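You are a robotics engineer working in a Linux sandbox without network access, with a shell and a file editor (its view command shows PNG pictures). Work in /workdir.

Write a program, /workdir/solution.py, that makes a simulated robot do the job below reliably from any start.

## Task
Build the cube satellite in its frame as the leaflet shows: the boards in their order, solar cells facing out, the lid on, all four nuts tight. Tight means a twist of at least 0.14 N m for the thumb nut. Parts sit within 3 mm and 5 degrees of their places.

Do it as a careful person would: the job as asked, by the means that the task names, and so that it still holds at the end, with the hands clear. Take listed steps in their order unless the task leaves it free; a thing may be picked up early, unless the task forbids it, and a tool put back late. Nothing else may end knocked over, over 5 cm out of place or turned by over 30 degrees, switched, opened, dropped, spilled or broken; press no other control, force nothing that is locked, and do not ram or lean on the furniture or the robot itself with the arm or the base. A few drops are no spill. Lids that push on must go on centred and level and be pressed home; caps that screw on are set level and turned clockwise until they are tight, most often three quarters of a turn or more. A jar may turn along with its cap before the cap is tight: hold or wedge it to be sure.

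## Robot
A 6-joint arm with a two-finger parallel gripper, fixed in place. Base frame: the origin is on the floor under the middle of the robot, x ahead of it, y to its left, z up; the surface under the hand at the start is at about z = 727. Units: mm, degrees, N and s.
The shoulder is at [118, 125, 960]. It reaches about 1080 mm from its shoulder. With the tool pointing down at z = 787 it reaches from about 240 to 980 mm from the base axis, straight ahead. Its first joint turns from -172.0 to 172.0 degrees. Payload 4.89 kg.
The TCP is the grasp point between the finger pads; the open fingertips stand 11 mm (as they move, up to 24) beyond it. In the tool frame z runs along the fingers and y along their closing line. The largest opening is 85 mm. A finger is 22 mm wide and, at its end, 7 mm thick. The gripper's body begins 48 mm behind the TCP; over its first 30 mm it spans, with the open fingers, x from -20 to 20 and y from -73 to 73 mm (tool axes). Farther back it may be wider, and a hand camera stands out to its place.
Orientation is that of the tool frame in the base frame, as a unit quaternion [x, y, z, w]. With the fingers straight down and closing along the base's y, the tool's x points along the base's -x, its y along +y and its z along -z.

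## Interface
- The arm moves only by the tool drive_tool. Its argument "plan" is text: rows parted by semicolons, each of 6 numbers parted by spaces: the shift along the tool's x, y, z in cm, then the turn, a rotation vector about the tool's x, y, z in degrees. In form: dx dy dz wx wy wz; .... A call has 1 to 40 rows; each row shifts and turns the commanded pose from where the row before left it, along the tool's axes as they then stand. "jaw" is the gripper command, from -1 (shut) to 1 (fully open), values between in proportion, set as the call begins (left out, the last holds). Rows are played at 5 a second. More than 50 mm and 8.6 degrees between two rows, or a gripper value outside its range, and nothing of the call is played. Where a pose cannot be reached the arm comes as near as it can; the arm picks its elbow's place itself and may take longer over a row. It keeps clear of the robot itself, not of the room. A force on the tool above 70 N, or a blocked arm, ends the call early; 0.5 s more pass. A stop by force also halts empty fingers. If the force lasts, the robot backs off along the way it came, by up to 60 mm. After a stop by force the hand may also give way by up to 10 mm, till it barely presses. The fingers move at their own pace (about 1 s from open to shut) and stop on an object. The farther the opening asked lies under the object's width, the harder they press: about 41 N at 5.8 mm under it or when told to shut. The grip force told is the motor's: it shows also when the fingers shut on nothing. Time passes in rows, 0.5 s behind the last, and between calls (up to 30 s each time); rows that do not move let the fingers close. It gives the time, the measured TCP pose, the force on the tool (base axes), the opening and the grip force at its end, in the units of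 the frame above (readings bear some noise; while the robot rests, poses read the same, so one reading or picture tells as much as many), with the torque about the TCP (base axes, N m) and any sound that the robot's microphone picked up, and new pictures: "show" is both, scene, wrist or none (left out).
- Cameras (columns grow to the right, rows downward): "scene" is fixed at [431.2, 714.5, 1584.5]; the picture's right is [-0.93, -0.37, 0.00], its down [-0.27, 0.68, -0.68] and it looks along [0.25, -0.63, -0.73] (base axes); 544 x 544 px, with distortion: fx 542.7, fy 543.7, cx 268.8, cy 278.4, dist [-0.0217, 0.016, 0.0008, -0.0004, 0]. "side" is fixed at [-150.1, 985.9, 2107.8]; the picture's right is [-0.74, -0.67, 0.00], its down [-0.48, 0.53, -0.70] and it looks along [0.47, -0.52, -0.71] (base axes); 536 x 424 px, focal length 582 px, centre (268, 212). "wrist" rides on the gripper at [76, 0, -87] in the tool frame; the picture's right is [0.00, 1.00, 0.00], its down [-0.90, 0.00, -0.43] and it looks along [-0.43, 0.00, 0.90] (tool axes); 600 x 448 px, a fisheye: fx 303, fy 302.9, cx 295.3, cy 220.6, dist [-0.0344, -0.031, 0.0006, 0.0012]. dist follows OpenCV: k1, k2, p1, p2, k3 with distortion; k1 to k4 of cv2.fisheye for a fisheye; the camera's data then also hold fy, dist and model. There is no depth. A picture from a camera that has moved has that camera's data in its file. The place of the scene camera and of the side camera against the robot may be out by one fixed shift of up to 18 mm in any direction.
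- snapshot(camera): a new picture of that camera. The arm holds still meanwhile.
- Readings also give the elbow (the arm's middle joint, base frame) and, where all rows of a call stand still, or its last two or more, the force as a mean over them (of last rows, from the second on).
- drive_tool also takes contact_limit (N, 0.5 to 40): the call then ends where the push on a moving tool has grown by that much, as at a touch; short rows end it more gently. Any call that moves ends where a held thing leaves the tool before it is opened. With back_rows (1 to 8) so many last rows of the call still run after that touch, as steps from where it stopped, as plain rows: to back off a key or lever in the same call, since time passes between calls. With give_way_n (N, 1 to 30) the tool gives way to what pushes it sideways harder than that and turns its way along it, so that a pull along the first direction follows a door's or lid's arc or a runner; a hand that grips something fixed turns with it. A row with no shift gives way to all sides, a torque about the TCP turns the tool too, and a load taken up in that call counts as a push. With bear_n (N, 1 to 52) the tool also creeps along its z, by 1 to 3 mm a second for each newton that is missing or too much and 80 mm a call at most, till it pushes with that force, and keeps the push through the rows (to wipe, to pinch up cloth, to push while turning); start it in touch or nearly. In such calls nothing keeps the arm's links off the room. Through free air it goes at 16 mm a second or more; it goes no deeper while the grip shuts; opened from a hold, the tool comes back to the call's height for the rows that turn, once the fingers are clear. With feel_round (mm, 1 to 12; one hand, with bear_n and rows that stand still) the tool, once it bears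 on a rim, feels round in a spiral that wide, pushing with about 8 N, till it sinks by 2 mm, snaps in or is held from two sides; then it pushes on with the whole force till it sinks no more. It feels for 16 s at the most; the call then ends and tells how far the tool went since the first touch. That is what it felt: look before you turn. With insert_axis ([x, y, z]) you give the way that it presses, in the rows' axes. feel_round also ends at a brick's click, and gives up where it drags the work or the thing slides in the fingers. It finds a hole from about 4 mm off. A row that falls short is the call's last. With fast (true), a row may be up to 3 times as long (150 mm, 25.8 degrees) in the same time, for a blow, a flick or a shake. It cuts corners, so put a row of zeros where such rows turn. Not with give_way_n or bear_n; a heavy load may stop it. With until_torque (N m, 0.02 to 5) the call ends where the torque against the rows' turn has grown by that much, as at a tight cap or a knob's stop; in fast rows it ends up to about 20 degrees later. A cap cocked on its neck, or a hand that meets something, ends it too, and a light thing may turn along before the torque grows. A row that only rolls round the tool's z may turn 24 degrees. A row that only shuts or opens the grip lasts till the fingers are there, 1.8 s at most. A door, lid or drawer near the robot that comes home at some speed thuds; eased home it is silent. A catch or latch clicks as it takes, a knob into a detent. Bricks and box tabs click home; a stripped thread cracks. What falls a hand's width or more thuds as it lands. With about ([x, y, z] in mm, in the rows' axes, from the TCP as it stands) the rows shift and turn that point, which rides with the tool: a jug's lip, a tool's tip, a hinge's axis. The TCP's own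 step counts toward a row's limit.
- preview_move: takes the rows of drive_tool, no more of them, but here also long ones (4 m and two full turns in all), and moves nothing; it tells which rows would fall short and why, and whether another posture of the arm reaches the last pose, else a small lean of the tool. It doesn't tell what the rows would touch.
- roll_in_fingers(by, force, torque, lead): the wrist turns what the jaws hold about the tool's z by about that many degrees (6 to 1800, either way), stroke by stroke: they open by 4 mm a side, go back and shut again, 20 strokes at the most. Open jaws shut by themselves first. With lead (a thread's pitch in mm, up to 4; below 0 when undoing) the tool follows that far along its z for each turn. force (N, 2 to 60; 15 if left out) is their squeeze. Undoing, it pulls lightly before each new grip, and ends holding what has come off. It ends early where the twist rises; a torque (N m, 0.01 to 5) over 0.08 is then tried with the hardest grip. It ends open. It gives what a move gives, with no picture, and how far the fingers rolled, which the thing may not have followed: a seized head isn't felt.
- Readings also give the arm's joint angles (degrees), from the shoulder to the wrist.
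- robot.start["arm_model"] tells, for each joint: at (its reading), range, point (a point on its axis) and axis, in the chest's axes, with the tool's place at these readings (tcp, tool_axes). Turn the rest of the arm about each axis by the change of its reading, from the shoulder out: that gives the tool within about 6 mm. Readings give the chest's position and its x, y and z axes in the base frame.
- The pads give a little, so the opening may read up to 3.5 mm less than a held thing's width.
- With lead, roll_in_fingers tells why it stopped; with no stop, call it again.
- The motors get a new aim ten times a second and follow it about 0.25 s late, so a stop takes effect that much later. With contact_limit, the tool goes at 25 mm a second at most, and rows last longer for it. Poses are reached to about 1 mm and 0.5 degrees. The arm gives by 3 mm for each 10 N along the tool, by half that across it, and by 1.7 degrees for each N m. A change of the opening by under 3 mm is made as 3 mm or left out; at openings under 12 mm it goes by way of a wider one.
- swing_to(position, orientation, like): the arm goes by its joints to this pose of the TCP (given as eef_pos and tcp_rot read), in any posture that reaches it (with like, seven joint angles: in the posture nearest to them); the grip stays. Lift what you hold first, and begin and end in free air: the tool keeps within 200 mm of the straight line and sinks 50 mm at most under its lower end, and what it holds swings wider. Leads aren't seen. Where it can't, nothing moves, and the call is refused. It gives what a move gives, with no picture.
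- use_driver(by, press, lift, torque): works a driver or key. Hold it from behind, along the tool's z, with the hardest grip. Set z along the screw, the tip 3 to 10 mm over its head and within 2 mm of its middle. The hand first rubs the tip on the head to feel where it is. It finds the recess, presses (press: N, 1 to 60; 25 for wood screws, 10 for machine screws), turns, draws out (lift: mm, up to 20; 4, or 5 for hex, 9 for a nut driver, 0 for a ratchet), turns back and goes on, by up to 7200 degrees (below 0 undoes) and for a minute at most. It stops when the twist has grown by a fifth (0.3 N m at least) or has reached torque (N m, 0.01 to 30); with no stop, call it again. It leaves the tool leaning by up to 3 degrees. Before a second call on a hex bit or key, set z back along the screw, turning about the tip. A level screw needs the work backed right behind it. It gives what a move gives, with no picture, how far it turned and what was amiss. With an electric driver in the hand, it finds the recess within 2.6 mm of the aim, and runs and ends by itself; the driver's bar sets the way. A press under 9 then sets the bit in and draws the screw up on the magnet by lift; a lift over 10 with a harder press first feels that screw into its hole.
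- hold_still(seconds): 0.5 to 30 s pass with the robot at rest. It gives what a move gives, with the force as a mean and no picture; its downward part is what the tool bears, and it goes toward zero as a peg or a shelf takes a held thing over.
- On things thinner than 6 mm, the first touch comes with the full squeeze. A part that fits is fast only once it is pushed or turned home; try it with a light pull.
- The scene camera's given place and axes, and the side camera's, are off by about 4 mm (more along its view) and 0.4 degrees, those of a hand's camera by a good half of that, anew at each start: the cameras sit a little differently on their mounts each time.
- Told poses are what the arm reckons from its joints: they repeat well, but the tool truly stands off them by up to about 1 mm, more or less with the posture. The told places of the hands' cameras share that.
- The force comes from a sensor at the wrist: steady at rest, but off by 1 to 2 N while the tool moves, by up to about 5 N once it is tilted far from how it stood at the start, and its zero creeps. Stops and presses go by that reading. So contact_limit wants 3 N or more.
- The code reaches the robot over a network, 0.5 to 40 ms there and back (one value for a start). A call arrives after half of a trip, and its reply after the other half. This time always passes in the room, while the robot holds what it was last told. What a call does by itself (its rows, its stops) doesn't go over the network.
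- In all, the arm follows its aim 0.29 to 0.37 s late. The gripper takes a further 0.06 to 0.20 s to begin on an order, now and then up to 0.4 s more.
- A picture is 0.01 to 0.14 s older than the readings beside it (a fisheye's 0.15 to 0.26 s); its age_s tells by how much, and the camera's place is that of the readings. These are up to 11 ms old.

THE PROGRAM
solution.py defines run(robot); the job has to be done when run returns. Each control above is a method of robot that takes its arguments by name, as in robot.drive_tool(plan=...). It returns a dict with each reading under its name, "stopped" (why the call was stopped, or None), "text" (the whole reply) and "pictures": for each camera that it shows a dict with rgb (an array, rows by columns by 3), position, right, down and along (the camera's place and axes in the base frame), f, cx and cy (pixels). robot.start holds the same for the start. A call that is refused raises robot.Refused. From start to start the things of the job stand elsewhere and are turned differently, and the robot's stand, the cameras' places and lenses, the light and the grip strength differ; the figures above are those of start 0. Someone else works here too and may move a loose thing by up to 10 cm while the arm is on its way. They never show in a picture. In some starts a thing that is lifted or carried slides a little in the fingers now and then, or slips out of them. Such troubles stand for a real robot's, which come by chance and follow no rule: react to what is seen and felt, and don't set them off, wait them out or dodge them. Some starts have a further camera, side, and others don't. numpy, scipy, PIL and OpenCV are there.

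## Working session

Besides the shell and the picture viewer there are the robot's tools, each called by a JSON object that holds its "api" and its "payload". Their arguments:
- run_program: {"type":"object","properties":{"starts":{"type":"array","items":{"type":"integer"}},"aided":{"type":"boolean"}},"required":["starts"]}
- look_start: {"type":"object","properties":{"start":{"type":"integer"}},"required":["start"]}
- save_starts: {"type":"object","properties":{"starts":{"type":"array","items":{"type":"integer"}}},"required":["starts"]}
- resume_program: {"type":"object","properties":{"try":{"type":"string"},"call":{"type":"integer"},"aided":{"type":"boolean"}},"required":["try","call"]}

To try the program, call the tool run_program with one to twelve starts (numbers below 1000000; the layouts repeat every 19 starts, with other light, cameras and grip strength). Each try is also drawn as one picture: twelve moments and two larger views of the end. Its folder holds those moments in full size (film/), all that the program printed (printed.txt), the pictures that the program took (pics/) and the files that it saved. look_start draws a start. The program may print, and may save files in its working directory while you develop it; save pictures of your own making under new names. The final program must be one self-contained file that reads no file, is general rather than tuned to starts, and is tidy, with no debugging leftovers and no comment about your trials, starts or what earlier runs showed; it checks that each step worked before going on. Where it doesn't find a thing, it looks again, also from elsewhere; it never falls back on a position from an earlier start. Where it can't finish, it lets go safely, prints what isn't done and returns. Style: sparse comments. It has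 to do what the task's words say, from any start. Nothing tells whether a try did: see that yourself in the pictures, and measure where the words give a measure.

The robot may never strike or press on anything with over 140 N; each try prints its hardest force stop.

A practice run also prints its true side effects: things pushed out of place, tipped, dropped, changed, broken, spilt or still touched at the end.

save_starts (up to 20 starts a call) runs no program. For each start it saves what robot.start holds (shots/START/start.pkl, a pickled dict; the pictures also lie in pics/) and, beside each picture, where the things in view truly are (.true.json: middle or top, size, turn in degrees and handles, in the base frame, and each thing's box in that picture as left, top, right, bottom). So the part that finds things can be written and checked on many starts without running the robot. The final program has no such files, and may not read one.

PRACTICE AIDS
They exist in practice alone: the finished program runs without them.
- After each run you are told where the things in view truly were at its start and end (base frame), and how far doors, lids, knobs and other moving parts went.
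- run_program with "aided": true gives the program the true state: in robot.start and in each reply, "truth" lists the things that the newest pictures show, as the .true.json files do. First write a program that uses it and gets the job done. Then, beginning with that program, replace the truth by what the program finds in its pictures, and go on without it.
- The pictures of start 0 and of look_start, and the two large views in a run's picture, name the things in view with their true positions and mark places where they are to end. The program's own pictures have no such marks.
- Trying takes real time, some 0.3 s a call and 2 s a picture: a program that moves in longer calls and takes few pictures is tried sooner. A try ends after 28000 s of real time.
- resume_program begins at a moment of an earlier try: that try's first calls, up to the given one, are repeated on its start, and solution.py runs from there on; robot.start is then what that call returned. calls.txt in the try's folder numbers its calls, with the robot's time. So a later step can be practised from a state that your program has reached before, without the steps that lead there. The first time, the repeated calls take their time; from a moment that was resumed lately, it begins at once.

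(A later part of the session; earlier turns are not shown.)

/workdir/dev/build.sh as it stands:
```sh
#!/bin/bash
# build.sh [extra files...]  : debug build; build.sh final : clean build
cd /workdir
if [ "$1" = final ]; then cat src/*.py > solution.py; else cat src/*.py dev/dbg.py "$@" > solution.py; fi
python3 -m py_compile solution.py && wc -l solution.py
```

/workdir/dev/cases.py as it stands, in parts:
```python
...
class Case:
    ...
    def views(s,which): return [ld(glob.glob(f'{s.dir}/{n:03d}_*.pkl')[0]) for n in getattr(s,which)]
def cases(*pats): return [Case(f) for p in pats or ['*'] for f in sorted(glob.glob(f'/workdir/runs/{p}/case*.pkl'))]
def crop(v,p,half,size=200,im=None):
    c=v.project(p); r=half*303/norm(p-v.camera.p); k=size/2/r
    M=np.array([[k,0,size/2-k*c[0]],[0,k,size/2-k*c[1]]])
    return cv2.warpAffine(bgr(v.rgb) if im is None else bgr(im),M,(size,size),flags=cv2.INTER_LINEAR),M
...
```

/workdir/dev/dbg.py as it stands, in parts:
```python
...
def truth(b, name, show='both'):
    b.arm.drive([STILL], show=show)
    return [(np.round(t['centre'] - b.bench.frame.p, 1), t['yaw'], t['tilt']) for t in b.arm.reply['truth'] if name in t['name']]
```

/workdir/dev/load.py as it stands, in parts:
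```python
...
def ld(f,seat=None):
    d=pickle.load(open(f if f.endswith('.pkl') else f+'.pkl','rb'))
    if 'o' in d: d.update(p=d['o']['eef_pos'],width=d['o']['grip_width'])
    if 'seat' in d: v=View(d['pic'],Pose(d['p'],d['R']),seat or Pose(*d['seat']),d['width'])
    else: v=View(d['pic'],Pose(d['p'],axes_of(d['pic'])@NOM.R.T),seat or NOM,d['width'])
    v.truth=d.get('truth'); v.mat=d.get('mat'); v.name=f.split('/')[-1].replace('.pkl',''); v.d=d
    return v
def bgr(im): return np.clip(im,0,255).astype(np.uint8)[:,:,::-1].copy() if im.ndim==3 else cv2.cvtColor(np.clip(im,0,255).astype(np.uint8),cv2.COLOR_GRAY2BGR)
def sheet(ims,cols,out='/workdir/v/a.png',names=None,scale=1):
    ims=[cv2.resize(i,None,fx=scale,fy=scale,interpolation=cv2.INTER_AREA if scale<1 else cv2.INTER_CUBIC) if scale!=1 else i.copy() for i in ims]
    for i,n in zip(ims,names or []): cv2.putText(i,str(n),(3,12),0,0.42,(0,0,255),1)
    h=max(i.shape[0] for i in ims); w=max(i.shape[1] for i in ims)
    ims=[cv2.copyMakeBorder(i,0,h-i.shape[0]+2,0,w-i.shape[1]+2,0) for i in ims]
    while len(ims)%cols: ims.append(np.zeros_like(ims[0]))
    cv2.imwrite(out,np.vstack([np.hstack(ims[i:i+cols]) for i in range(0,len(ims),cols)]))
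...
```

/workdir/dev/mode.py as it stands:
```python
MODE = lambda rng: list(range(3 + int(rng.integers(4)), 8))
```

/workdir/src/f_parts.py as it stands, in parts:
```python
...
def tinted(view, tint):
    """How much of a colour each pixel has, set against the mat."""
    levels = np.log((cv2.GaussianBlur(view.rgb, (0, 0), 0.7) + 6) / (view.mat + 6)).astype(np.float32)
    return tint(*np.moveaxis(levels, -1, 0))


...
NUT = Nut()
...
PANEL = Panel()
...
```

{"api": "run_program", "payload": {"starts": [1,4,5,6,7,8], "aided": true}}

```text
start 1: the program ran to its end; ended at 468 s after 253 calls; force stops 0; side effects: none; picture: runs/027_start1/film.png
truly, at the start (base frame, mm): battery board middle [851.0, 287.0, 749.0], turned -40.0 degrees; computer board middle [828.0, 100.0, 747.0], turned 102.0 degrees; radio board middle [649.0, -80.0, 746.0], turned 1.0 degrees; solar panel middle [785.0, -305.0, 776.0], turned -180.0 degrees; solar panel middle [785.0, -351.0, 776.0], turned -180.0 degrees; solar panel middle [785.0, -399.0, 776.0], turned 180.0 degrees; solar panel middle [785.0, -445.0, 776.0], turned -180.0 degrees; antenna lid middle [815.0, -195.0, 735.0], turned -119.0 degrees; thumb nut middle [640.0, 132.0, 738.0], turned -72.0 degrees; thumb nut middle [914.0, 127.0, 738.0], turned 22.0 degrees; thumb nut middle [671.0, 195.0, 738.0], turned -134.0 degrees; thumb nut middle [733.0, -72.0, 738.0], turned 47.0 degrees
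truly, at the end (base frame, mm): battery board middle [866.0, -30.0, 765.0], turned -90.0 degrees; computer board middle [865.0, -30.0, 787.0], turned -90.0 degrees; radio board middle [866.0, -30.0, 810.0], turned -90.0 degrees; solar panel middle [911.0, -30.0, 787.0], turned 90.0 degrees; solar panel middle [894.0, -254.0, 728.0], turned 128.0 degrees; solar panel middle [865.0, -76.0, 787.0], turned 0.0 degrees; solar panel middle [700.0, -120.0, 742.0], turned 1.0 degrees; antenna lid middle [920.0, -203.0, 737.0], turned 153.0 degrees; thumb nut middle [640.0, 132.0, 738.0], turned -72.0 degrees; thumb nut middle [914.0, 127.0, 738.0], turned 22.0 degrees; thumb nut middle [671.0, 195.0, 738.0], turned -134.0 degrees; thumb nut middle [722.0, -100.0, 736.0], turned -70.0 degrees; leaflet middle [1076.0, 5.0, 860.0], turned -84.0 degrees
SLIP solar panel
FELL solar panel [  25. -215.    4.] 126.0 91
FELL solar panel [-49.  -2. 126.] -90.0 49
FELL lid [  55. -173.   10.] 153.0 174

start 4: the program ran to its end; ended at 476 s after 269 calls; force stops 0; side effects: cs panel1 on the floor; picture: runs/027_start4/film.png
truly, at the start (base frame, mm): battery board middle [838.0, 143.0, 749.0], turned -177.0 degrees; computer board middle [924.0, 312.0, 747.0], turned -19.0 degrees; radio board middle [759.0, 251.0, 746.0], turned -69.0 degrees; solar panel middle [735.0, -255.0, 776.0], turned 180.0 degrees; solar panel middle [735.0, -301.0, 776.0], turned 180.0 degrees; solar panel middle [735.0, -349.0, 776.0], turned 180.0 degrees; solar panel middle [735.0, -395.0, 776.0], turned 180.0 degrees; antenna lid middle [618.0, -99.0, 735.0], turned -150.0 degrees; thumb nut middle [687.0, 365.0, 738.0], turned -95.0 degrees; thumb nut middle [567.0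, 59.0, 738.0], turned 138.0 degrees; thumb nut middle [590.0, 269.0, 738.0], turned 69.0 degrees; thumb nut middle [663.0, 93.0, 738.0], turned -6.0 degrees
truly, at the end (base frame, mm): battery board middle [815.0, 19.0, 765.0], turned -90.0 degrees; computer board middle [814.0, 19.0, 787.0], turned -90.0 degrees; radio board middle [815.0, 20.0, 810.0], turned -91.0 degrees; solar panel middle [861.0, 20.0, 787.0], turned 90.0 degrees; solar panel middle [295.0, -125.0, 6.0], turned -99.0 degrees; solar panel middle [780.0, -131.0, 728.0], turned -13.0 degrees; solar panel middle [792.0, -107.0, 731.0], turned -88.0 degrees; antenna lid middle [683.0, -47.0, 743.0], turned -57.0 degrees; thumb nut middle [687.0, 365.0, 738.0], turned -95.0 degrees; thumb nut middle [567.0, 59.0, 738.0], turned 138.0 degrees; thumb nut middle [590.0, 269.0, 738.0], turned 69.0 degrees; thumb nut middle [663.0, 93.0, 738.0], turned -6.0 degrees; leaflet middle [1018.0, 14.0, 860.0], turned -90.0 degrees
FELL solar panel [-521. -145. -721.] -99.0 90
FELL solar panel [ -36. -150.    1.] -13.0 90
FELL solar panel [ -24. -127.    4.] -88.0 90
FELL lid [-133.  -67.   16.] -57.0 9

start 5: the program ran to its end; ended at 446 s after 243 calls; force stops 0; side effects: none; picture: runs/027_start5/film.png
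truly, at the start (base frame, mm): battery board middle [599.0, 84.0, 749.0], turned 44.0 degrees; computer board middle [785.0, 256.0, 747.0], turned 109.0 degrees; radio board middle [775.0, 123.0, 746.0], turned -157.0 degrees; solar panel middle [685.0, -305.0, 776.0], turned 180.0 degrees; solar panel middle [685.0, -351.0, 776.0], turned 180.0 degrees; solar panel middle [685.0, -399.0, 776.0], turned 180.0 degrees; solar panel middle [685.0, -445.0, 776.0], turned 180.0 degrees; antenna lid middle [765.0, -191.0, 735.0], turned 104.0 degrees; thumb nut middle [667.0, -169.0, 738.0], turned -105.0 degrees; thumb nut middle [495.0, 199.0, 738.0], turned 18.0 degrees; thumb nut middle [619.0, -49.0, 738.0], turned -124.0 degrees; thumb nut middle [478.0, -111.0, 738.0], turned -41.0 degrees
truly, at the end (base frame, mm): battery board middle [766.0, -31.0, 765.0], turned -90.0 degrees; computer board middle [766.0, -31.0, 787.0], turned -90.0 degrees; radio board middle [765.0, -31.0, 810.0], turned -90.0 degrees; solar panel middle [812.0, -30.0, 787.0], turned 90.0 degrees; solar panel middle [765.0, 16.0, 787.0], turned 180.0 degrees; solar panel middle [765.0, -77.0, 787.0], turned 1.0 degrees; solar panel middle [630.0, -180.0, 741.0], turned -175.0 degrees; antenna lid middle [812.0, -182.0, 741.0], turned -131.0 degrees; thumb nut middle [667.0, -170.0, 739.0], turned -104.0 degrees; thumb nut middle [495.0, 199.0, 738.0], turned 18.0 degrees; thumb nut middle [619.0, -49.0, 738.0], turned -124.0 degrees; thumb nut middle [478.0, -111.0, 738.0], turned -41.0 degrees; leaflet middle [973.0, 54.0, 860.0], turned -89.0 degrees
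FELL solar panel [-134. -149.   15.] -175.0 90
FELL lid [  48. -151.   15.] -131.0 4

start 6: the program ran to its end; ended at 457 s after 252 calls; force stops 0; side effects: none; picture: runs/027_start6/film.png
truly, at the start (base frame, mm): battery board middle [680.0, -124.0, 749.0], turned -100.0 degrees; computer board middle [921.0, 87.0, 747.0], turned 110.0 degrees; radio board middle [731.0, 139.0, 746.0], turned -101.0 degrees; solar panel middle [835.0, -355.0, 776.0], turned -180.0 degrees; solar panel middle [835.0, -401.0, 776.0], turned -180.0 degrees; solar panel middle [835.0, -449.0, 776.0], turned 180.0 degrees; solar panel middle [835.0, -495.0, 776.0], turned -180.0 degrees; antenna lid middle [849.0, -243.0, 735.0], turned 87.0 degrees; thumb nut middle [836.0, 92.0, 738.0], turned -21.0 degrees; thumb nut middle [785.0, -128.0, 738.0], turned -163.0 degrees; thumb nut middle [785.0, 24.0, 738.0], turned -92.0 degrees; thumb nut middle [900.0, 213.0, 738.0], turned -6.0 degrees
truly, at the end (base frame, mm): battery board middle [916.0, -79.0, 765.0], turned -90.0 degrees; computer board middle [915.0, -80.0, 787.0], turned -90.0 degrees; radio board middle [916.0, -80.0, 810.0], turned -90.0 degrees; solar panel middle [961.0, -80.0, 787.0], turned 90.0 degrees; solar panel middle [914.0, -33.0, 787.0], turned 180.0 degrees; solar panel middle [915.0, -127.0, 787.0], turned 0.0 degrees; solar panel middle [773.0, -75.0, 741.0], turned -117.0 degrees; antenna lid middle [906.0, -251.0, 735.0], turned 101.0 degrees; thumb nut middle [836.0, 92.0, 738.0], turned -21.0 degrees; thumb nut middle [785.0, -130.0, 738.0], turned -163.0 degrees; thumb nut middle [785.0, 24.0, 738.0], turned -92.0 degrees; thumb nut middle [900.0, 213.0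, 738.0], turned -6.0 degrees; leaflet middle [1111.0, -156.0, 860.0], turned -91.0 degrees
FELL solar panel [-142.    5.   15.] -117.0 90
FELL lid [  -9. -171.    9.] 101.0 180

start 7: the program ran to its end; ended at 471 s after 254 calls; force stops 0; side effects: none; picture: runs/027_start7/film.png
truly, at the start (base frame, mm): battery board middle [895.0, 144.0, 749.0], turned 7.0 degrees; computer board middle [695.0, 219.0, 747.0], turned 82.0 degrees; radio board middle [613.0, -144.0, 746.0], turned 103.0 degrees; solar panel middle [785.0, -355.0, 776.0], turned -180.0 degrees; solar panel middle [785.0, -401.0, 776.0], turned -180.0 degrees; solar panel middle [785.0, -449.0, 776.0], turned 180.0 degrees; solar panel middle [785.0, -495.0, 776.0], turned -180.0 degrees; antenna lid middle [693.0, 37.0, 735.0], turned -41.0 degrees; thumb nut middle [933.0, 67.0, 738.0], turned -42.0 degrees; thumb nut middle [729.0, -256.0, 738.0], turned -93.0 degrees; thumb nut middle [733.0, -186.0, 738.0], turned -21.0 degrees; thumb nut middle [821.0, -238.0, 738.0], turned 122.0 degrees
truly, at the end (base frame, mm): battery board middle [864.0, -80.0, 765.0], turned -90.0 degrees; computer board middle [866.0, -80.0, 787.0], turned -90.0 degrees; radio board middle [865.0, -80.0, 810.0], turned -90.0 degrees; solar panel middle [912.0, -80.0, 787.0], turned 90.0 degrees; solar panel middle [865.0, -34.0, 787.0], turned 180.0 degrees; solar panel middle [853.0, -186.0, 735.0], turned 5.0 degrees; solar panel middle [831.0, -270.0, 743.0], turned -63.0 degrees; antenna lid middle [749.0, 3.0, 743.0], turned -117.0 degrees; thumb nut middle [933.0, 67.0, 738.0], turned -42.0 degrees; thumb nut middle [729.0, -256.0, 738.0], turned -93.0 degrees; thumb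 nut middle [733.0, -186.0, 738.0], turned -21.0 degrees; thumb nut middle [822.0, -243.0, 739.0], turned 129.0 degrees; leaflet middle [1092.0, -192.0, 860.0], turned -97.0 degrees
FELL solar panel [ -12. -106.    8.] 5.0 82
FELL solar panel [ -34. -190.   16.] -63.0 90
FELL lid [-116.   83.   16.] -117.0 9

start 8: the program ran to its end; ended at 524 s after 286 calls; force stops 0; side effects: none; picture: runs/027_start8/film.png
truly, at the start (base frame, mm): battery board middle [676.0, 550.0, 749.0], turned 114.0 degrees; computer board middle [603.0, 387.0, 747.0], turned -95.0 degrees; radio board middle [673.0, 271.0, 746.0], turned -89.0 degrees; solar panel middle [685.0, -155.0, 776.0], turned 180.0 degrees; solar panel middle [685.0, -201.0, 776.0], turned 180.0 degrees; solar panel middle [685.0, -249.0, 776.0], turned 180.0 degrees; solar panel middle [685.0, -295.0, 776.0], turned 180.0 degrees; antenna lid middle [543.0, -45.0, 735.0], turned 83.0 degrees; thumb nut middle [584.0, 160.0, 738.0], turned -39.0 degrees; thumb nut middle [851.0, 311.0, 738.0], turned 91.0 degrees; thumb nut middle [635.0, -34.0, 738.0], turned -152.0 degrees; thumb nut middle [626.0, 169.0, 738.0], turned 154.0 degrees
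truly, at the end (base frame, mm): battery board middle [766.0, 120.0, 765.0], turned -90.0 degrees; computer board middle [765.0, 120.0, 787.0], turned -90.0 degrees; radio board middle [765.0, 119.0, 810.0], turned -90.0 degrees; solar panel middle [811.0, 120.0, 787.0], turned 90.0 degrees; solar panel middle [765.0, 166.0, 787.0], turned 180.0 degrees; solar panel middle [758.0, -5.0, 728.0], turned 0.0 degrees; solar panel middle [716.0, 121.0, 851.0], turned -98.0 degrees; antenna lid middle [654.0, 69.0, 744.0], turned -111.0 degrees; thumb nut middle [584.0, 160.0, 738.0], turned -39.0 degrees; thumb nut middle [851.0, 311.0, 738.0], turned 91.0 degrees; thumb nut middle [635.0, -34.0, 738.0], turned -152.0 degrees; thumb nut middle [626.0, 169.0, 738.0], turned 154.0 degrees; leaflet middle [949.0, 42.0, 860.0], turned -88.0 degrees
FELL solar panel [  -7. -125.    2.] 0.0 90
FELL solar panel [-46.   1. 125.] -90.0 44
FELL lid [-111.  -51.   18.] -111.0 9
```

```bash
cd /workdir/dev && python3 cases.py '027*'
```

```text
(no output)
```

View /workdir/v/a.png

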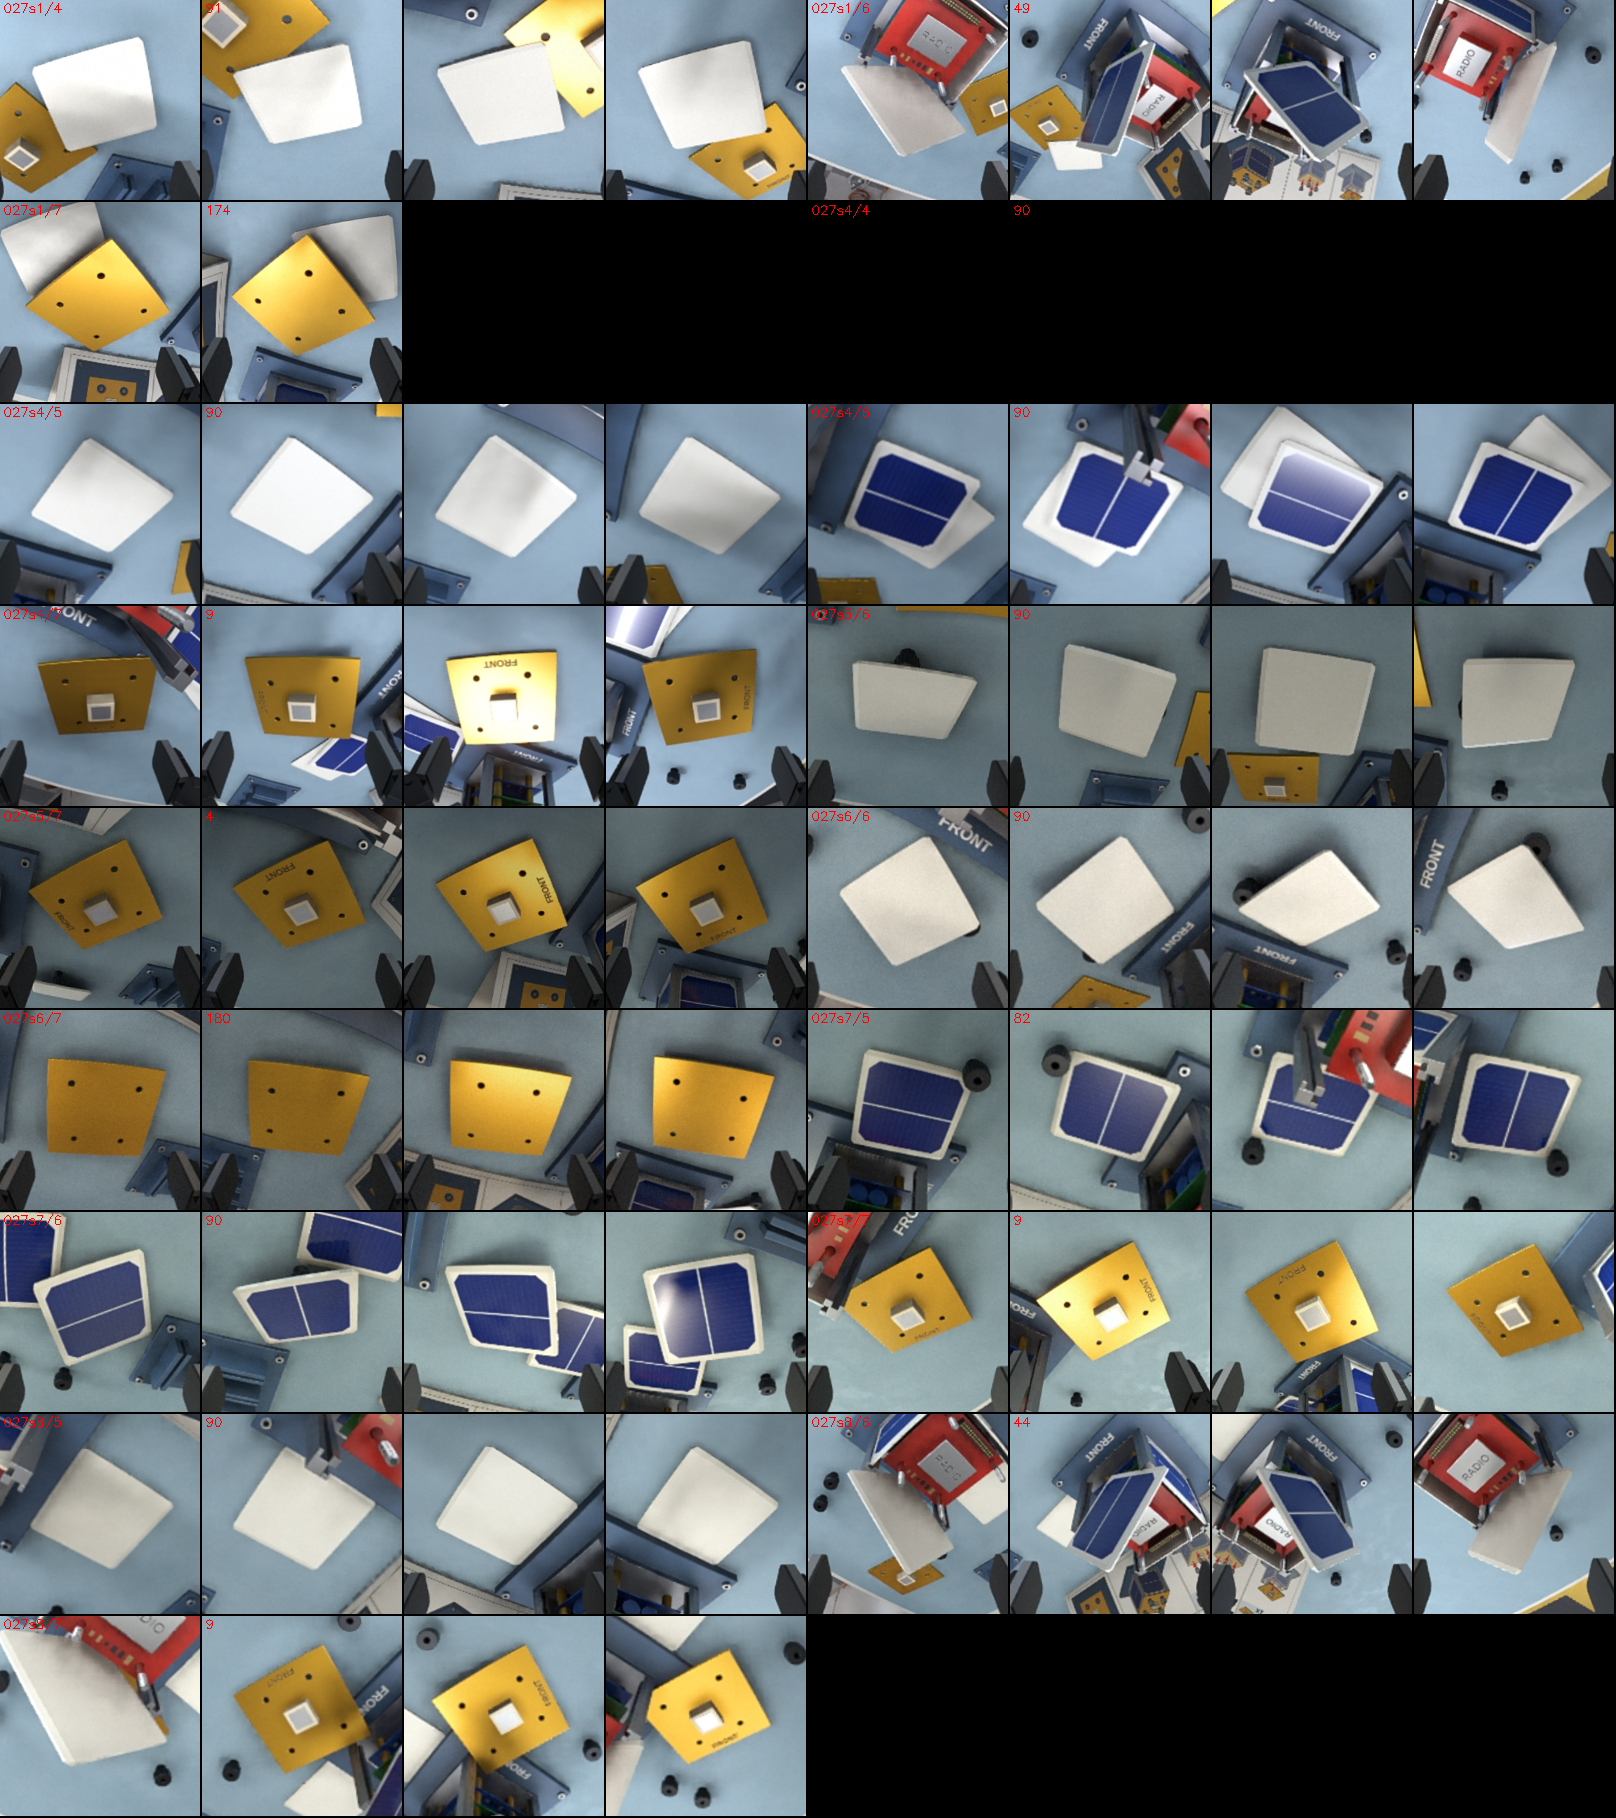

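```bash
cd /workdir && echo "MODE = lambda rng: [8, 9, 10, 11]" > dev/mode.py && dev/build.sh dev/collect.py dev/mode.py
```

```text
1381 solution.py
```

{"api": "run_program", "payload": {"starts": [4,5,6,7,8], "aided": true}}

```text
start 4: the program ran to its end; ended at 555 s after 330 calls; force stops 0; side effects: none; picture: runs/028_start4/film.png
truly, at the start (base frame, mm): battery board middle [838.0, 143.0, 749.0], turned -177.0 degrees; computer board middle [924.0, 312.0, 747.0], turned -19.0 degrees; radio board middle [759.0, 251.0, 746.0], turned -69.0 degrees; solar panel middle [735.0, -255.0, 776.0], turned 180.0 degrees; solar panel middle [735.0, -301.0, 776.0], turned 180.0 degrees; solar panel middle [735.0, -349.0, 776.0], turned 180.0 degrees; solar panel middle [735.0, -395.0, 776.0], turned 180.0 degrees; antenna lid middle [618.0, -99.0, 735.0], turned -150.0 degrees; thumb nut middle [687.0, 365.0, 738.0], turned -95.0 degrees; thumb nut middle [567.0, 59.0, 738.0], turned 138.0 degrees; thumb nut middle [590.0, 269.0, 738.0], turned 69.0 degrees; thumb nut middle [663.0, 93.0, 738.0], turned -6.0 degrees
truly, at the end (base frame, mm): battery board middle [816.0, 20.0, 765.0], turned -90.0 degrees; computer board middle [815.0, 20.0, 787.0], turned -90.0 degrees; radio board middle [815.0, 20.0, 810.0], turned -90.0 degrees; solar panel middle [861.0, 19.0, 787.0], turned 90.0 degrees; solar panel middle [815.0, 66.0, 787.0], turned 180.0 degrees; solar panel middle [815.0, -27.0, 787.0], turned 0.0 degrees; solar panel middle [769.0, 20.0, 787.0], turned -90.0 degrees; antenna lid middle [815.0, 20.0, 841.0], turned -90.0 degrees; thumb nut middle [687.0, 365.0, 738.0], turned -95.0 degrees; thumb nut middle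 [756.0, 50.0, 748.0], turned 69.0 degrees; thumb nut middle [700.0, 82.0, 737.0], turned -115.0 degrees; thumb nut middle [663.0, 93.0, 738.0], turned -6.0 degrees; leaflet middle [1018.0, 14.0, 860.0], turned -90.0 degrees
FELL thumb nut [-59.  30.  22.] 69.0 98
FELL thumb nut [-115.   62.   11.] -115.0 90
TROUBLE the thumb nut is no longer where it was

start 5: the program ran to its end; ended at 550 s after 307 calls; force stops 0; side effects: none; picture: runs/028_start5/film.png
truly, at the start (base frame, mm): battery board middle [599.0, 84.0, 749.0], turned 44.0 degrees; computer board middle [785.0, 256.0, 747.0], turned 109.0 degrees; radio board middle [775.0, 123.0, 746.0], turned -157.0 degrees; solar panel middle [685.0, -305.0, 776.0], turned 180.0 degrees; solar panel middle [685.0, -351.0, 776.0], turned 180.0 degrees; solar panel middle [685.0, -399.0, 776.0], turned 180.0 degrees; solar panel middle [685.0, -445.0, 776.0], turned 180.0 degrees; antenna lid middle [765.0, -191.0, 735.0], turned 104.0 degrees; thumb nut middle [667.0, -169.0, 738.0], turned -105.0 degrees; thumb nut middle [495.0, 199.0, 738.0], turned 18.0 degrees; thumb nut middle [619.0, -49.0, 738.0], turned -124.0 degrees; thumb nut middle [478.0, -111.0, 738.0], turned -41.0 degrees
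truly, at the end (base frame, mm): battery board middle [764.0, -31.0, 765.0], turned -90.0 degrees; computer board middle [765.0, -31.0, 787.0], turned -90.0 degrees; radio board middle [765.0, -31.0, 810.0], turned -90.0 degrees; solar panel middle [811.0, -31.0, 787.0], turned 90.0 degrees; solar panel middle [765.0, 16.0, 787.0], turned 180.0 degrees; solar panel middle [765.0, -77.0, 787.0], turned 0.0 degrees; solar panel middle [718.0, -30.0, 787.0], turned -90.0 degrees; antenna lid middle [766.0, -30.0, 841.0], turned -90.0 degrees; thumb nut middle [667.0, -169.0, 738.0], turned -105.0 degrees; thumb nut middle [497.0, 282.0, 738.0], turned 20.0 degrees; thumb nut middle [616.0, -49.0, 738.0], turned -65.0 degrees; thumb nut middle [734.0, -21.0, 848.0], turned -23.0 degrees; secondary mirror spider middle [678.0, 575.0, 741.0], turned -90.0 degrees
FELL thumb nut [-30.  10. 121.] -23.0 0
FELL thumb nut [-148.  -18.   11.] -65.0 0
TROUBLE the thumb nut is no longer where it was

start 6: the program ran to its end; ended at 548 s after 317 calls; force stops 0; side effects: none; picture: runs/028_start6/film.png
truly, at the start (base frame, mm): battery board middle [680.0, -124.0, 749.0], turned -100.0 degrees; computer board middle [921.0, 87.0, 747.0], turned 110.0 degrees; radio board middle [731.0, 139.0, 746.0], turned -101.0 degrees; solar panel middle [835.0, -355.0, 776.0], turned -180.0 degrees; solar panel middle [835.0, -401.0, 776.0], turned -180.0 degrees; solar panel middle [835.0, -449.0, 776.0], turned 180.0 degrees; solar panel middle [835.0, -495.0, 776.0], turned -180.0 degrees; antenna lid middle [849.0, -243.0, 735.0], turned 87.0 degrees; thumb nut middle [836.0, 92.0, 738.0], turned -21.0 degrees; thumb nut middle [785.0, -128.0,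 738.0], turned -163.0 degrees; thumb nut middle [785.0, 24.0, 738.0], turned -92.0 degrees; thumb nut middle [900.0, 213.0, 738.0], turned -6.0 degrees
truly, at the end (base frame, mm): battery board middle [916.0, -80.0, 765.0], turned -90.0 degrees; computer board middle [915.0, -80.0, 787.0], turned -90.0 degrees; radio board middle [915.0, -80.0, 810.0], turned -90.0 degrees; solar panel middle [962.0, -81.0, 787.0], turned 90.0 degrees; solar panel middle [915.0, -33.0, 787.0], turned -180.0 degrees; solar panel middle [915.0, -127.0, 787.0], turned 0.0 degrees; solar panel middle [868.0, -80.0, 787.0], turned -90.0 degrees; antenna lid middle [915.0, -80.0, 841.0], turned -90.0 degrees; thumb nut middle [860.0, 162.0, 737.0], turned -22.0 degrees; thumb nut middle [823.0, -119.0, 738.0], turned -147.0 degrees; thumb nut middle [819.0, 9.0, 738.0], turned -49.0 degrees; thumb nut middle [900.0, 213.0, 738.0], turned -6.0 degrees; leaflet middle [1111.0, -156.0, 860.0], turned -91.0 degrees; secondary mirror spider middle [828.0, 525.0, 741.0], turned -90.0 degrees
FELL thumb nut [-96.  89.  12.] -49.0 0
FELL thumb nut [-92. -39.  12.] -147.0 0
TROUBLE the thumb nut is no longer where it was

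start 7: the program ran to its end; ended at 166 s after 84 calls; force stops 0; side effects: none; picture: runs/028_start7/film.png
truly, at the start (base frame, mm): battery board middle [895.0, 144.0, 749.0], turned 7.0 degrees; computer board middle [695.0, 219.0, 747.0], turned 82.0 degrees; radio board middle [613.0, -144.0, 746.0], turned 103.0 degrees; solar panel middle [785.0, -355.0, 776.0], turned -180.0 degrees; solar panel middle [785.0, -401.0, 776.0], turned -180.0 degrees; solar panel middle [785.0, -449.0, 776.0], turned 180.0 degrees; solar panel middle [785.0, -495.0, 776.0], turned -180.0 degrees; antenna lid middle [693.0, 37.0, 735.0], turned -41.0 degrees; thumb nut middle [933.0, 67.0, 738.0], turned -42.0 degrees; thumb nut middle [729.0, -256.0, 738.0], turned -93.0 degrees; thumb nut middle [733.0, -186.0, 738.0], turned -21.0 degrees; thumb nut middle [821.0, -238.0, 738.0], turned 122.0 degrees
truly, at the end (base frame, mm): battery board middle [896.0, 138.0, 749.0], turned -14.0 degrees; computer board middle [865.0, -80.0, 763.0], turned -91.0 degrees; radio board middle [613.0, -144.0, 746.0], turned 103.0 degrees; solar panel middle [785.0, -355.0, 776.0], turned -180.0 degrees; solar panel middle [785.0, -401.0, 776.0], turned -180.0 degrees; solar panel middle [785.0, -449.0, 776.0], turned 180.0 degrees; solar panel middle [785.0, -495.0, 776.0], turned -180.0 degrees; antenna lid middle [693.0, 37.0, 735.0], turned -41.0 degrees; thumb nut middle [933.0, 67.0, 738.0], turned -42.0 degrees; thumb nut middle [729.0, -256.0, 738.0], turned -93.0 degrees; thumb nut middle [733.0, -186.0, 738.0], turned -21.0 degrees; thumb nut middle [821.0, -238.0, 738.0], turned 122.0 degrees; leaflet middle [1092.0, -192.0, 860.0], turned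 -97.0 degrees
SLIP battery board
FELL battery board [ 31. 218.  22.] -14.0 0
TROUBLE the computer board isn't home: its top is off by -24.1 mm

start 8: the program ran to its end; ended at 694 s after 381 calls; force stops 0; side effects: none; picture: runs/028_start8/film.png
truly, at the start (base frame, mm): battery board middle [676.0, 550.0, 749.0], turned 114.0 degrees; computer board middle [603.0, 387.0, 747.0], turned -95.0 degrees; radio board middle [673.0, 271.0, 746.0], turned -89.0 degrees; solar panel middle [685.0, -155.0, 776.0], turned 180.0 degrees; solar panel middle [685.0, -201.0, 776.0], turned 180.0 degrees; solar panel middle [685.0, -249.0, 776.0], turned 180.0 degrees; solar panel middle [685.0, -295.0, 776.0], turned 180.0 degrees; antenna lid middle [543.0, -45.0, 735.0], turned 83.0 degrees; thumb nut middle [584.0, 160.0, 738.0], turned -39.0 degrees; thumb nut middle [851.0, 311.0, 738.0], turned 91.0 degrees; thumb nut middle [635.0, -34.0, 738.0], turned -152.0 degrees; thumb nut middle [626.0, 169.0, 738.0], turned 154.0 degrees
truly, at the end (base frame, mm): battery board middle [766.0, 120.0, 765.0], turned -90.0 degrees; computer board middle [765.0, 119.0, 787.0], turned -90.0 degrees; radio board middle [766.0, 120.0, 810.0], turned -90.0 degrees; solar panel middle [812.0, 119.0, 787.0], turned 90.0 degrees; solar panel middle [765.0, 166.0, 787.0], turned -180.0 degrees; solar panel middle [765.0, 73.0, 787.0], turned 0.0 degrees; solar panel middle [719.0, 120.0, 787.0], turned -90.0 degrees; antenna lid middle [766.0, 121.0, 841.0], turned -90.0 degrees; thumb nut middle [656.0, 107.0, 738.0], turned 72.0 degrees; thumb nut middle [770.0, 195.0, 748.0], turned 51.0 degrees; thumb nut middle [669.0, 4.0, 738.0], turned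 -105.0 degrees; thumb nut middle [726.0, 122.0, 848.0], turned 173.0 degrees; leaflet middle [949.0, 42.0, 860.0], turned -88.0 degrees
FELL thumb nut [ -96. -116.   12.] -105.0 0
FELL thumb nut [-109.  -13.   12.] 72.0 180
FELL thumb nut [-39.   2. 122.] 173.0 0
FELL thumb nut [ 5. 75. 22.] 51.0 0
```

```bash
cd /workdir/dev && tail -n 8 ../runs/028_start4/log.txt | cut -c1-200; python3 - <<'E'
from cases import *
ims=[];names=[]
for c in cases('028*'):
    if c.kind is not NUT: continue
    vs=c.views('close'); ims+=[crop(v,c.centre,45)[0] for v in vs]+[np.zeros((200,200,3),np.uint8)]*(4-len(vs)); names+=[c.name,str(c.truth['tilt']),'','']
fs=sorted(glob.glob('/workdir/runs/028_start4/*_glance.pkl')+glob.glob('/workdir/runs/028_start4/*_pick.pkl'))[-2:]
for f in fs: ims.append(cv2.resize(bgr(ld(f).rgb)[:, 76:524],(200,200))); names.append(f[-14:])
sheet(ims,8,names=names)
E
```

```text
550.6 take>find>glance>look_from>travel>drive p [663.3  95.3 891.1] a [ 0.2 -0.1 -3.9] F [0.7 0.2 0.1] M [-0.02, 0.11, 0.0] w 85.1 g 0.2 
551.6 take>find>glance>look_from>look>look>drive p [663.4  95.3 891.2] a [ 0.2 -0.1 -4. ] F [0.6 0.2 0.1] M [-0.01, 0.05, 0.0] w 85.1 g 0.1 
   PIC 056_glance
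553.5 take>pick>look_from>travel>drive p [663.9  92.8 829.5] a [-0.3 -0.1  0. ] F [-0.4  0.8  0. ] M [-0.12, -0.05, 0.02] w 36.3 g 0.0 
554.3 take>pick>look_from>travel>drive p [664.   92.9 810.3] a [0.2 0.1 0. ] F [0.  0.2 0.2] M [-0.04, 0.01, 0.0] w 36.3 g 0.1 
555.3 take>pick>look_from>look>look>drive p [664.   92.8 810.5] a [ 0.2  0.1 -0. ] F [0.  0.1 0.2] M [0.0, 0.0, -0.01] w 36.3 g 0.1 
   PIC 057_pick
TROUBLE the thumb nut is no longer where it was
```

View /workdir/v/a.png

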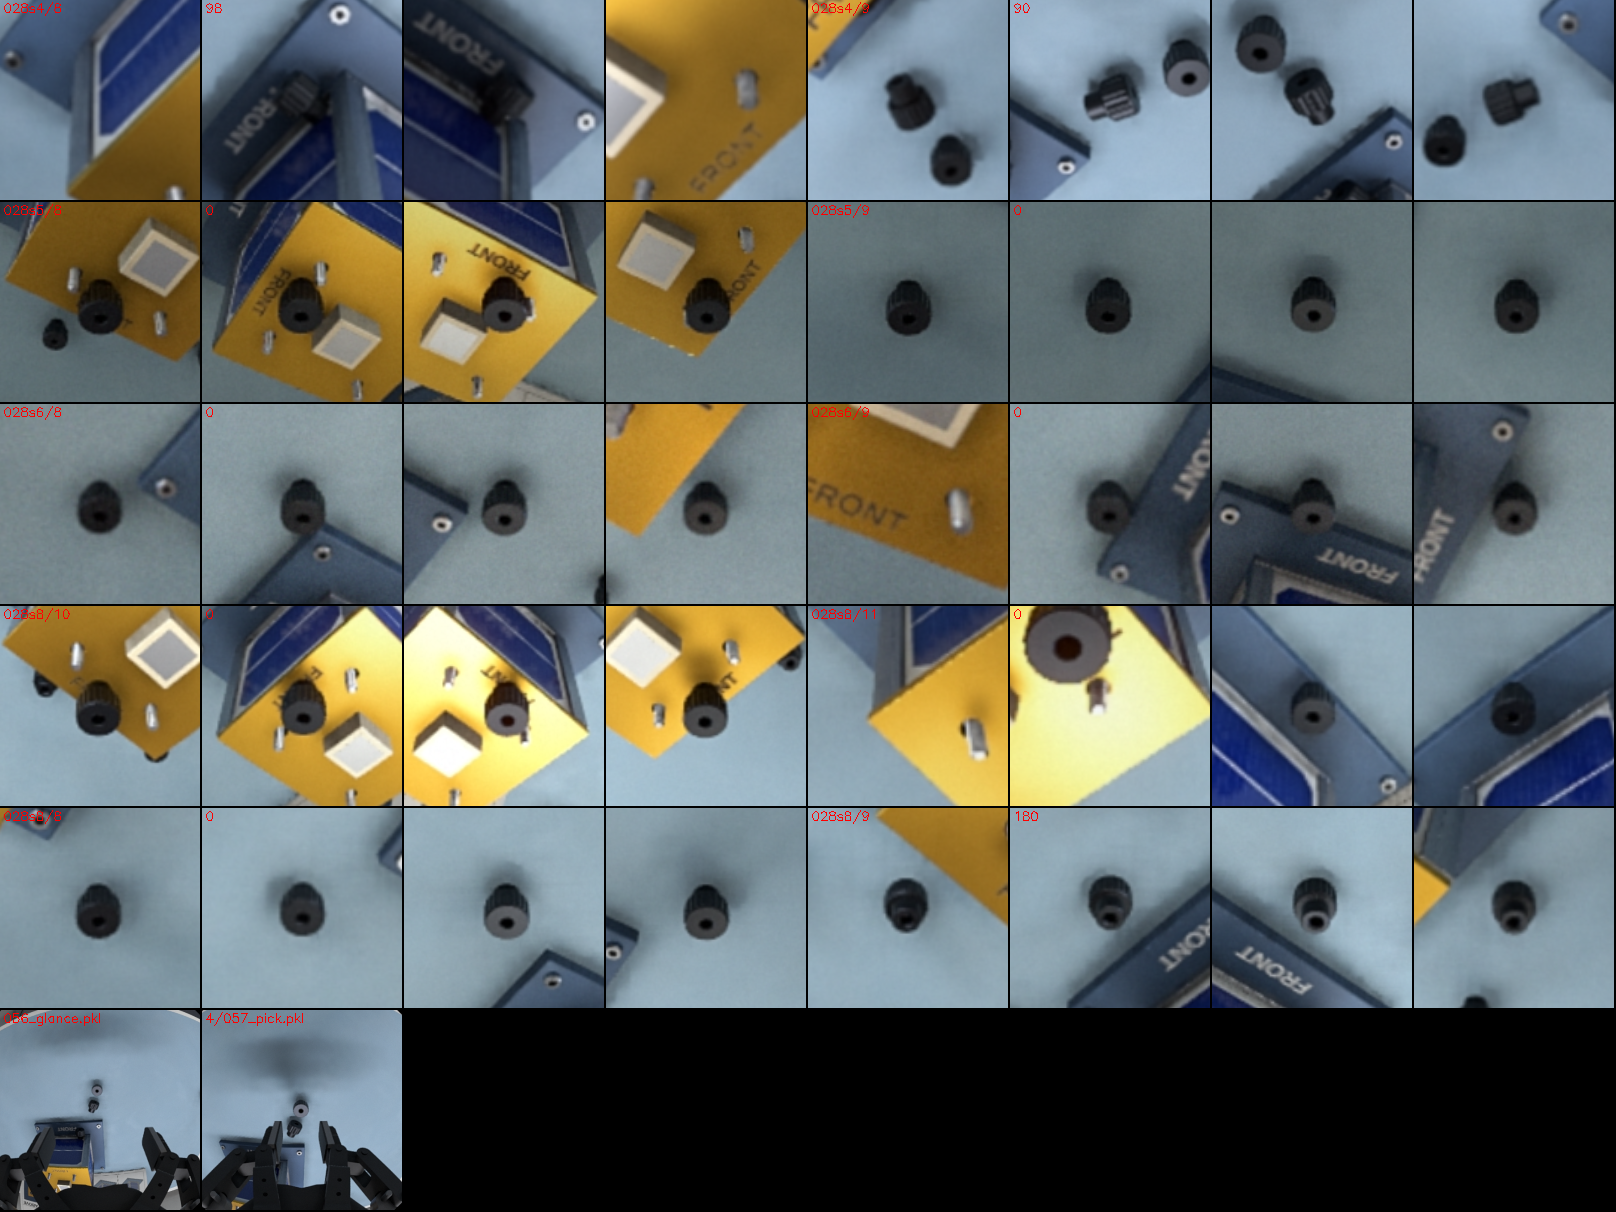

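```bash
cd /workdir/dev && cat > t10.py <<'E'
from cases import *
def ramp(x, low, high):
    return np.clip((x - low) / (high - low), 0, 1)
def L(kind,v):
    if kind is NUT: return tinted(v, lambda r,g,b: np.minimum(ramp(b,-0.5,-0.8), ramp(r-b,-0.12,0.05))*ramp(r-b,1.0,0.7))
    if kind is PANEL: return tinted(v, lambda r,g,b: np.maximum(ramp(r-b,0.06,0.16)*ramp(r-b,0.8,0.6)*ramp(r,-0.6,-0.4), ramp(b-g,0.3,0.5)))
    return tinted(v, lambda r,g,b: ramp(kind.tint(r,g,b),0.1,0.3))
ims=[];names=[]
for c in cases(*sys.argv[2:]):
    if sys.argv[1] not in c.kind.name: continue
    vs=c.views('close')
    if not vs: continue
    for v in vs[1:3]:
        h=max(35,1.9*c.kind.half)
        ims+=[crop(v,c.centre,h,150)[0],crop(v,c.centre,h,150,L(c.kind,v)*255)[0]]; names+=[c.name,'']
sheet(ims,12,names=names)
E
python3 t10.py panel '02[47]*'; cp ../v/a.png ../v/b.png; python3 t10.py nut '028*'; python3 -c "
import cv2,numpy as np
cv2.imwrite('/workdir/v/a.png',np.vstack([cv2.imread('/workdir/v/b.png'),cv2.imread('/workdir/v/a.png')]))"
```

```text
(no output)
```

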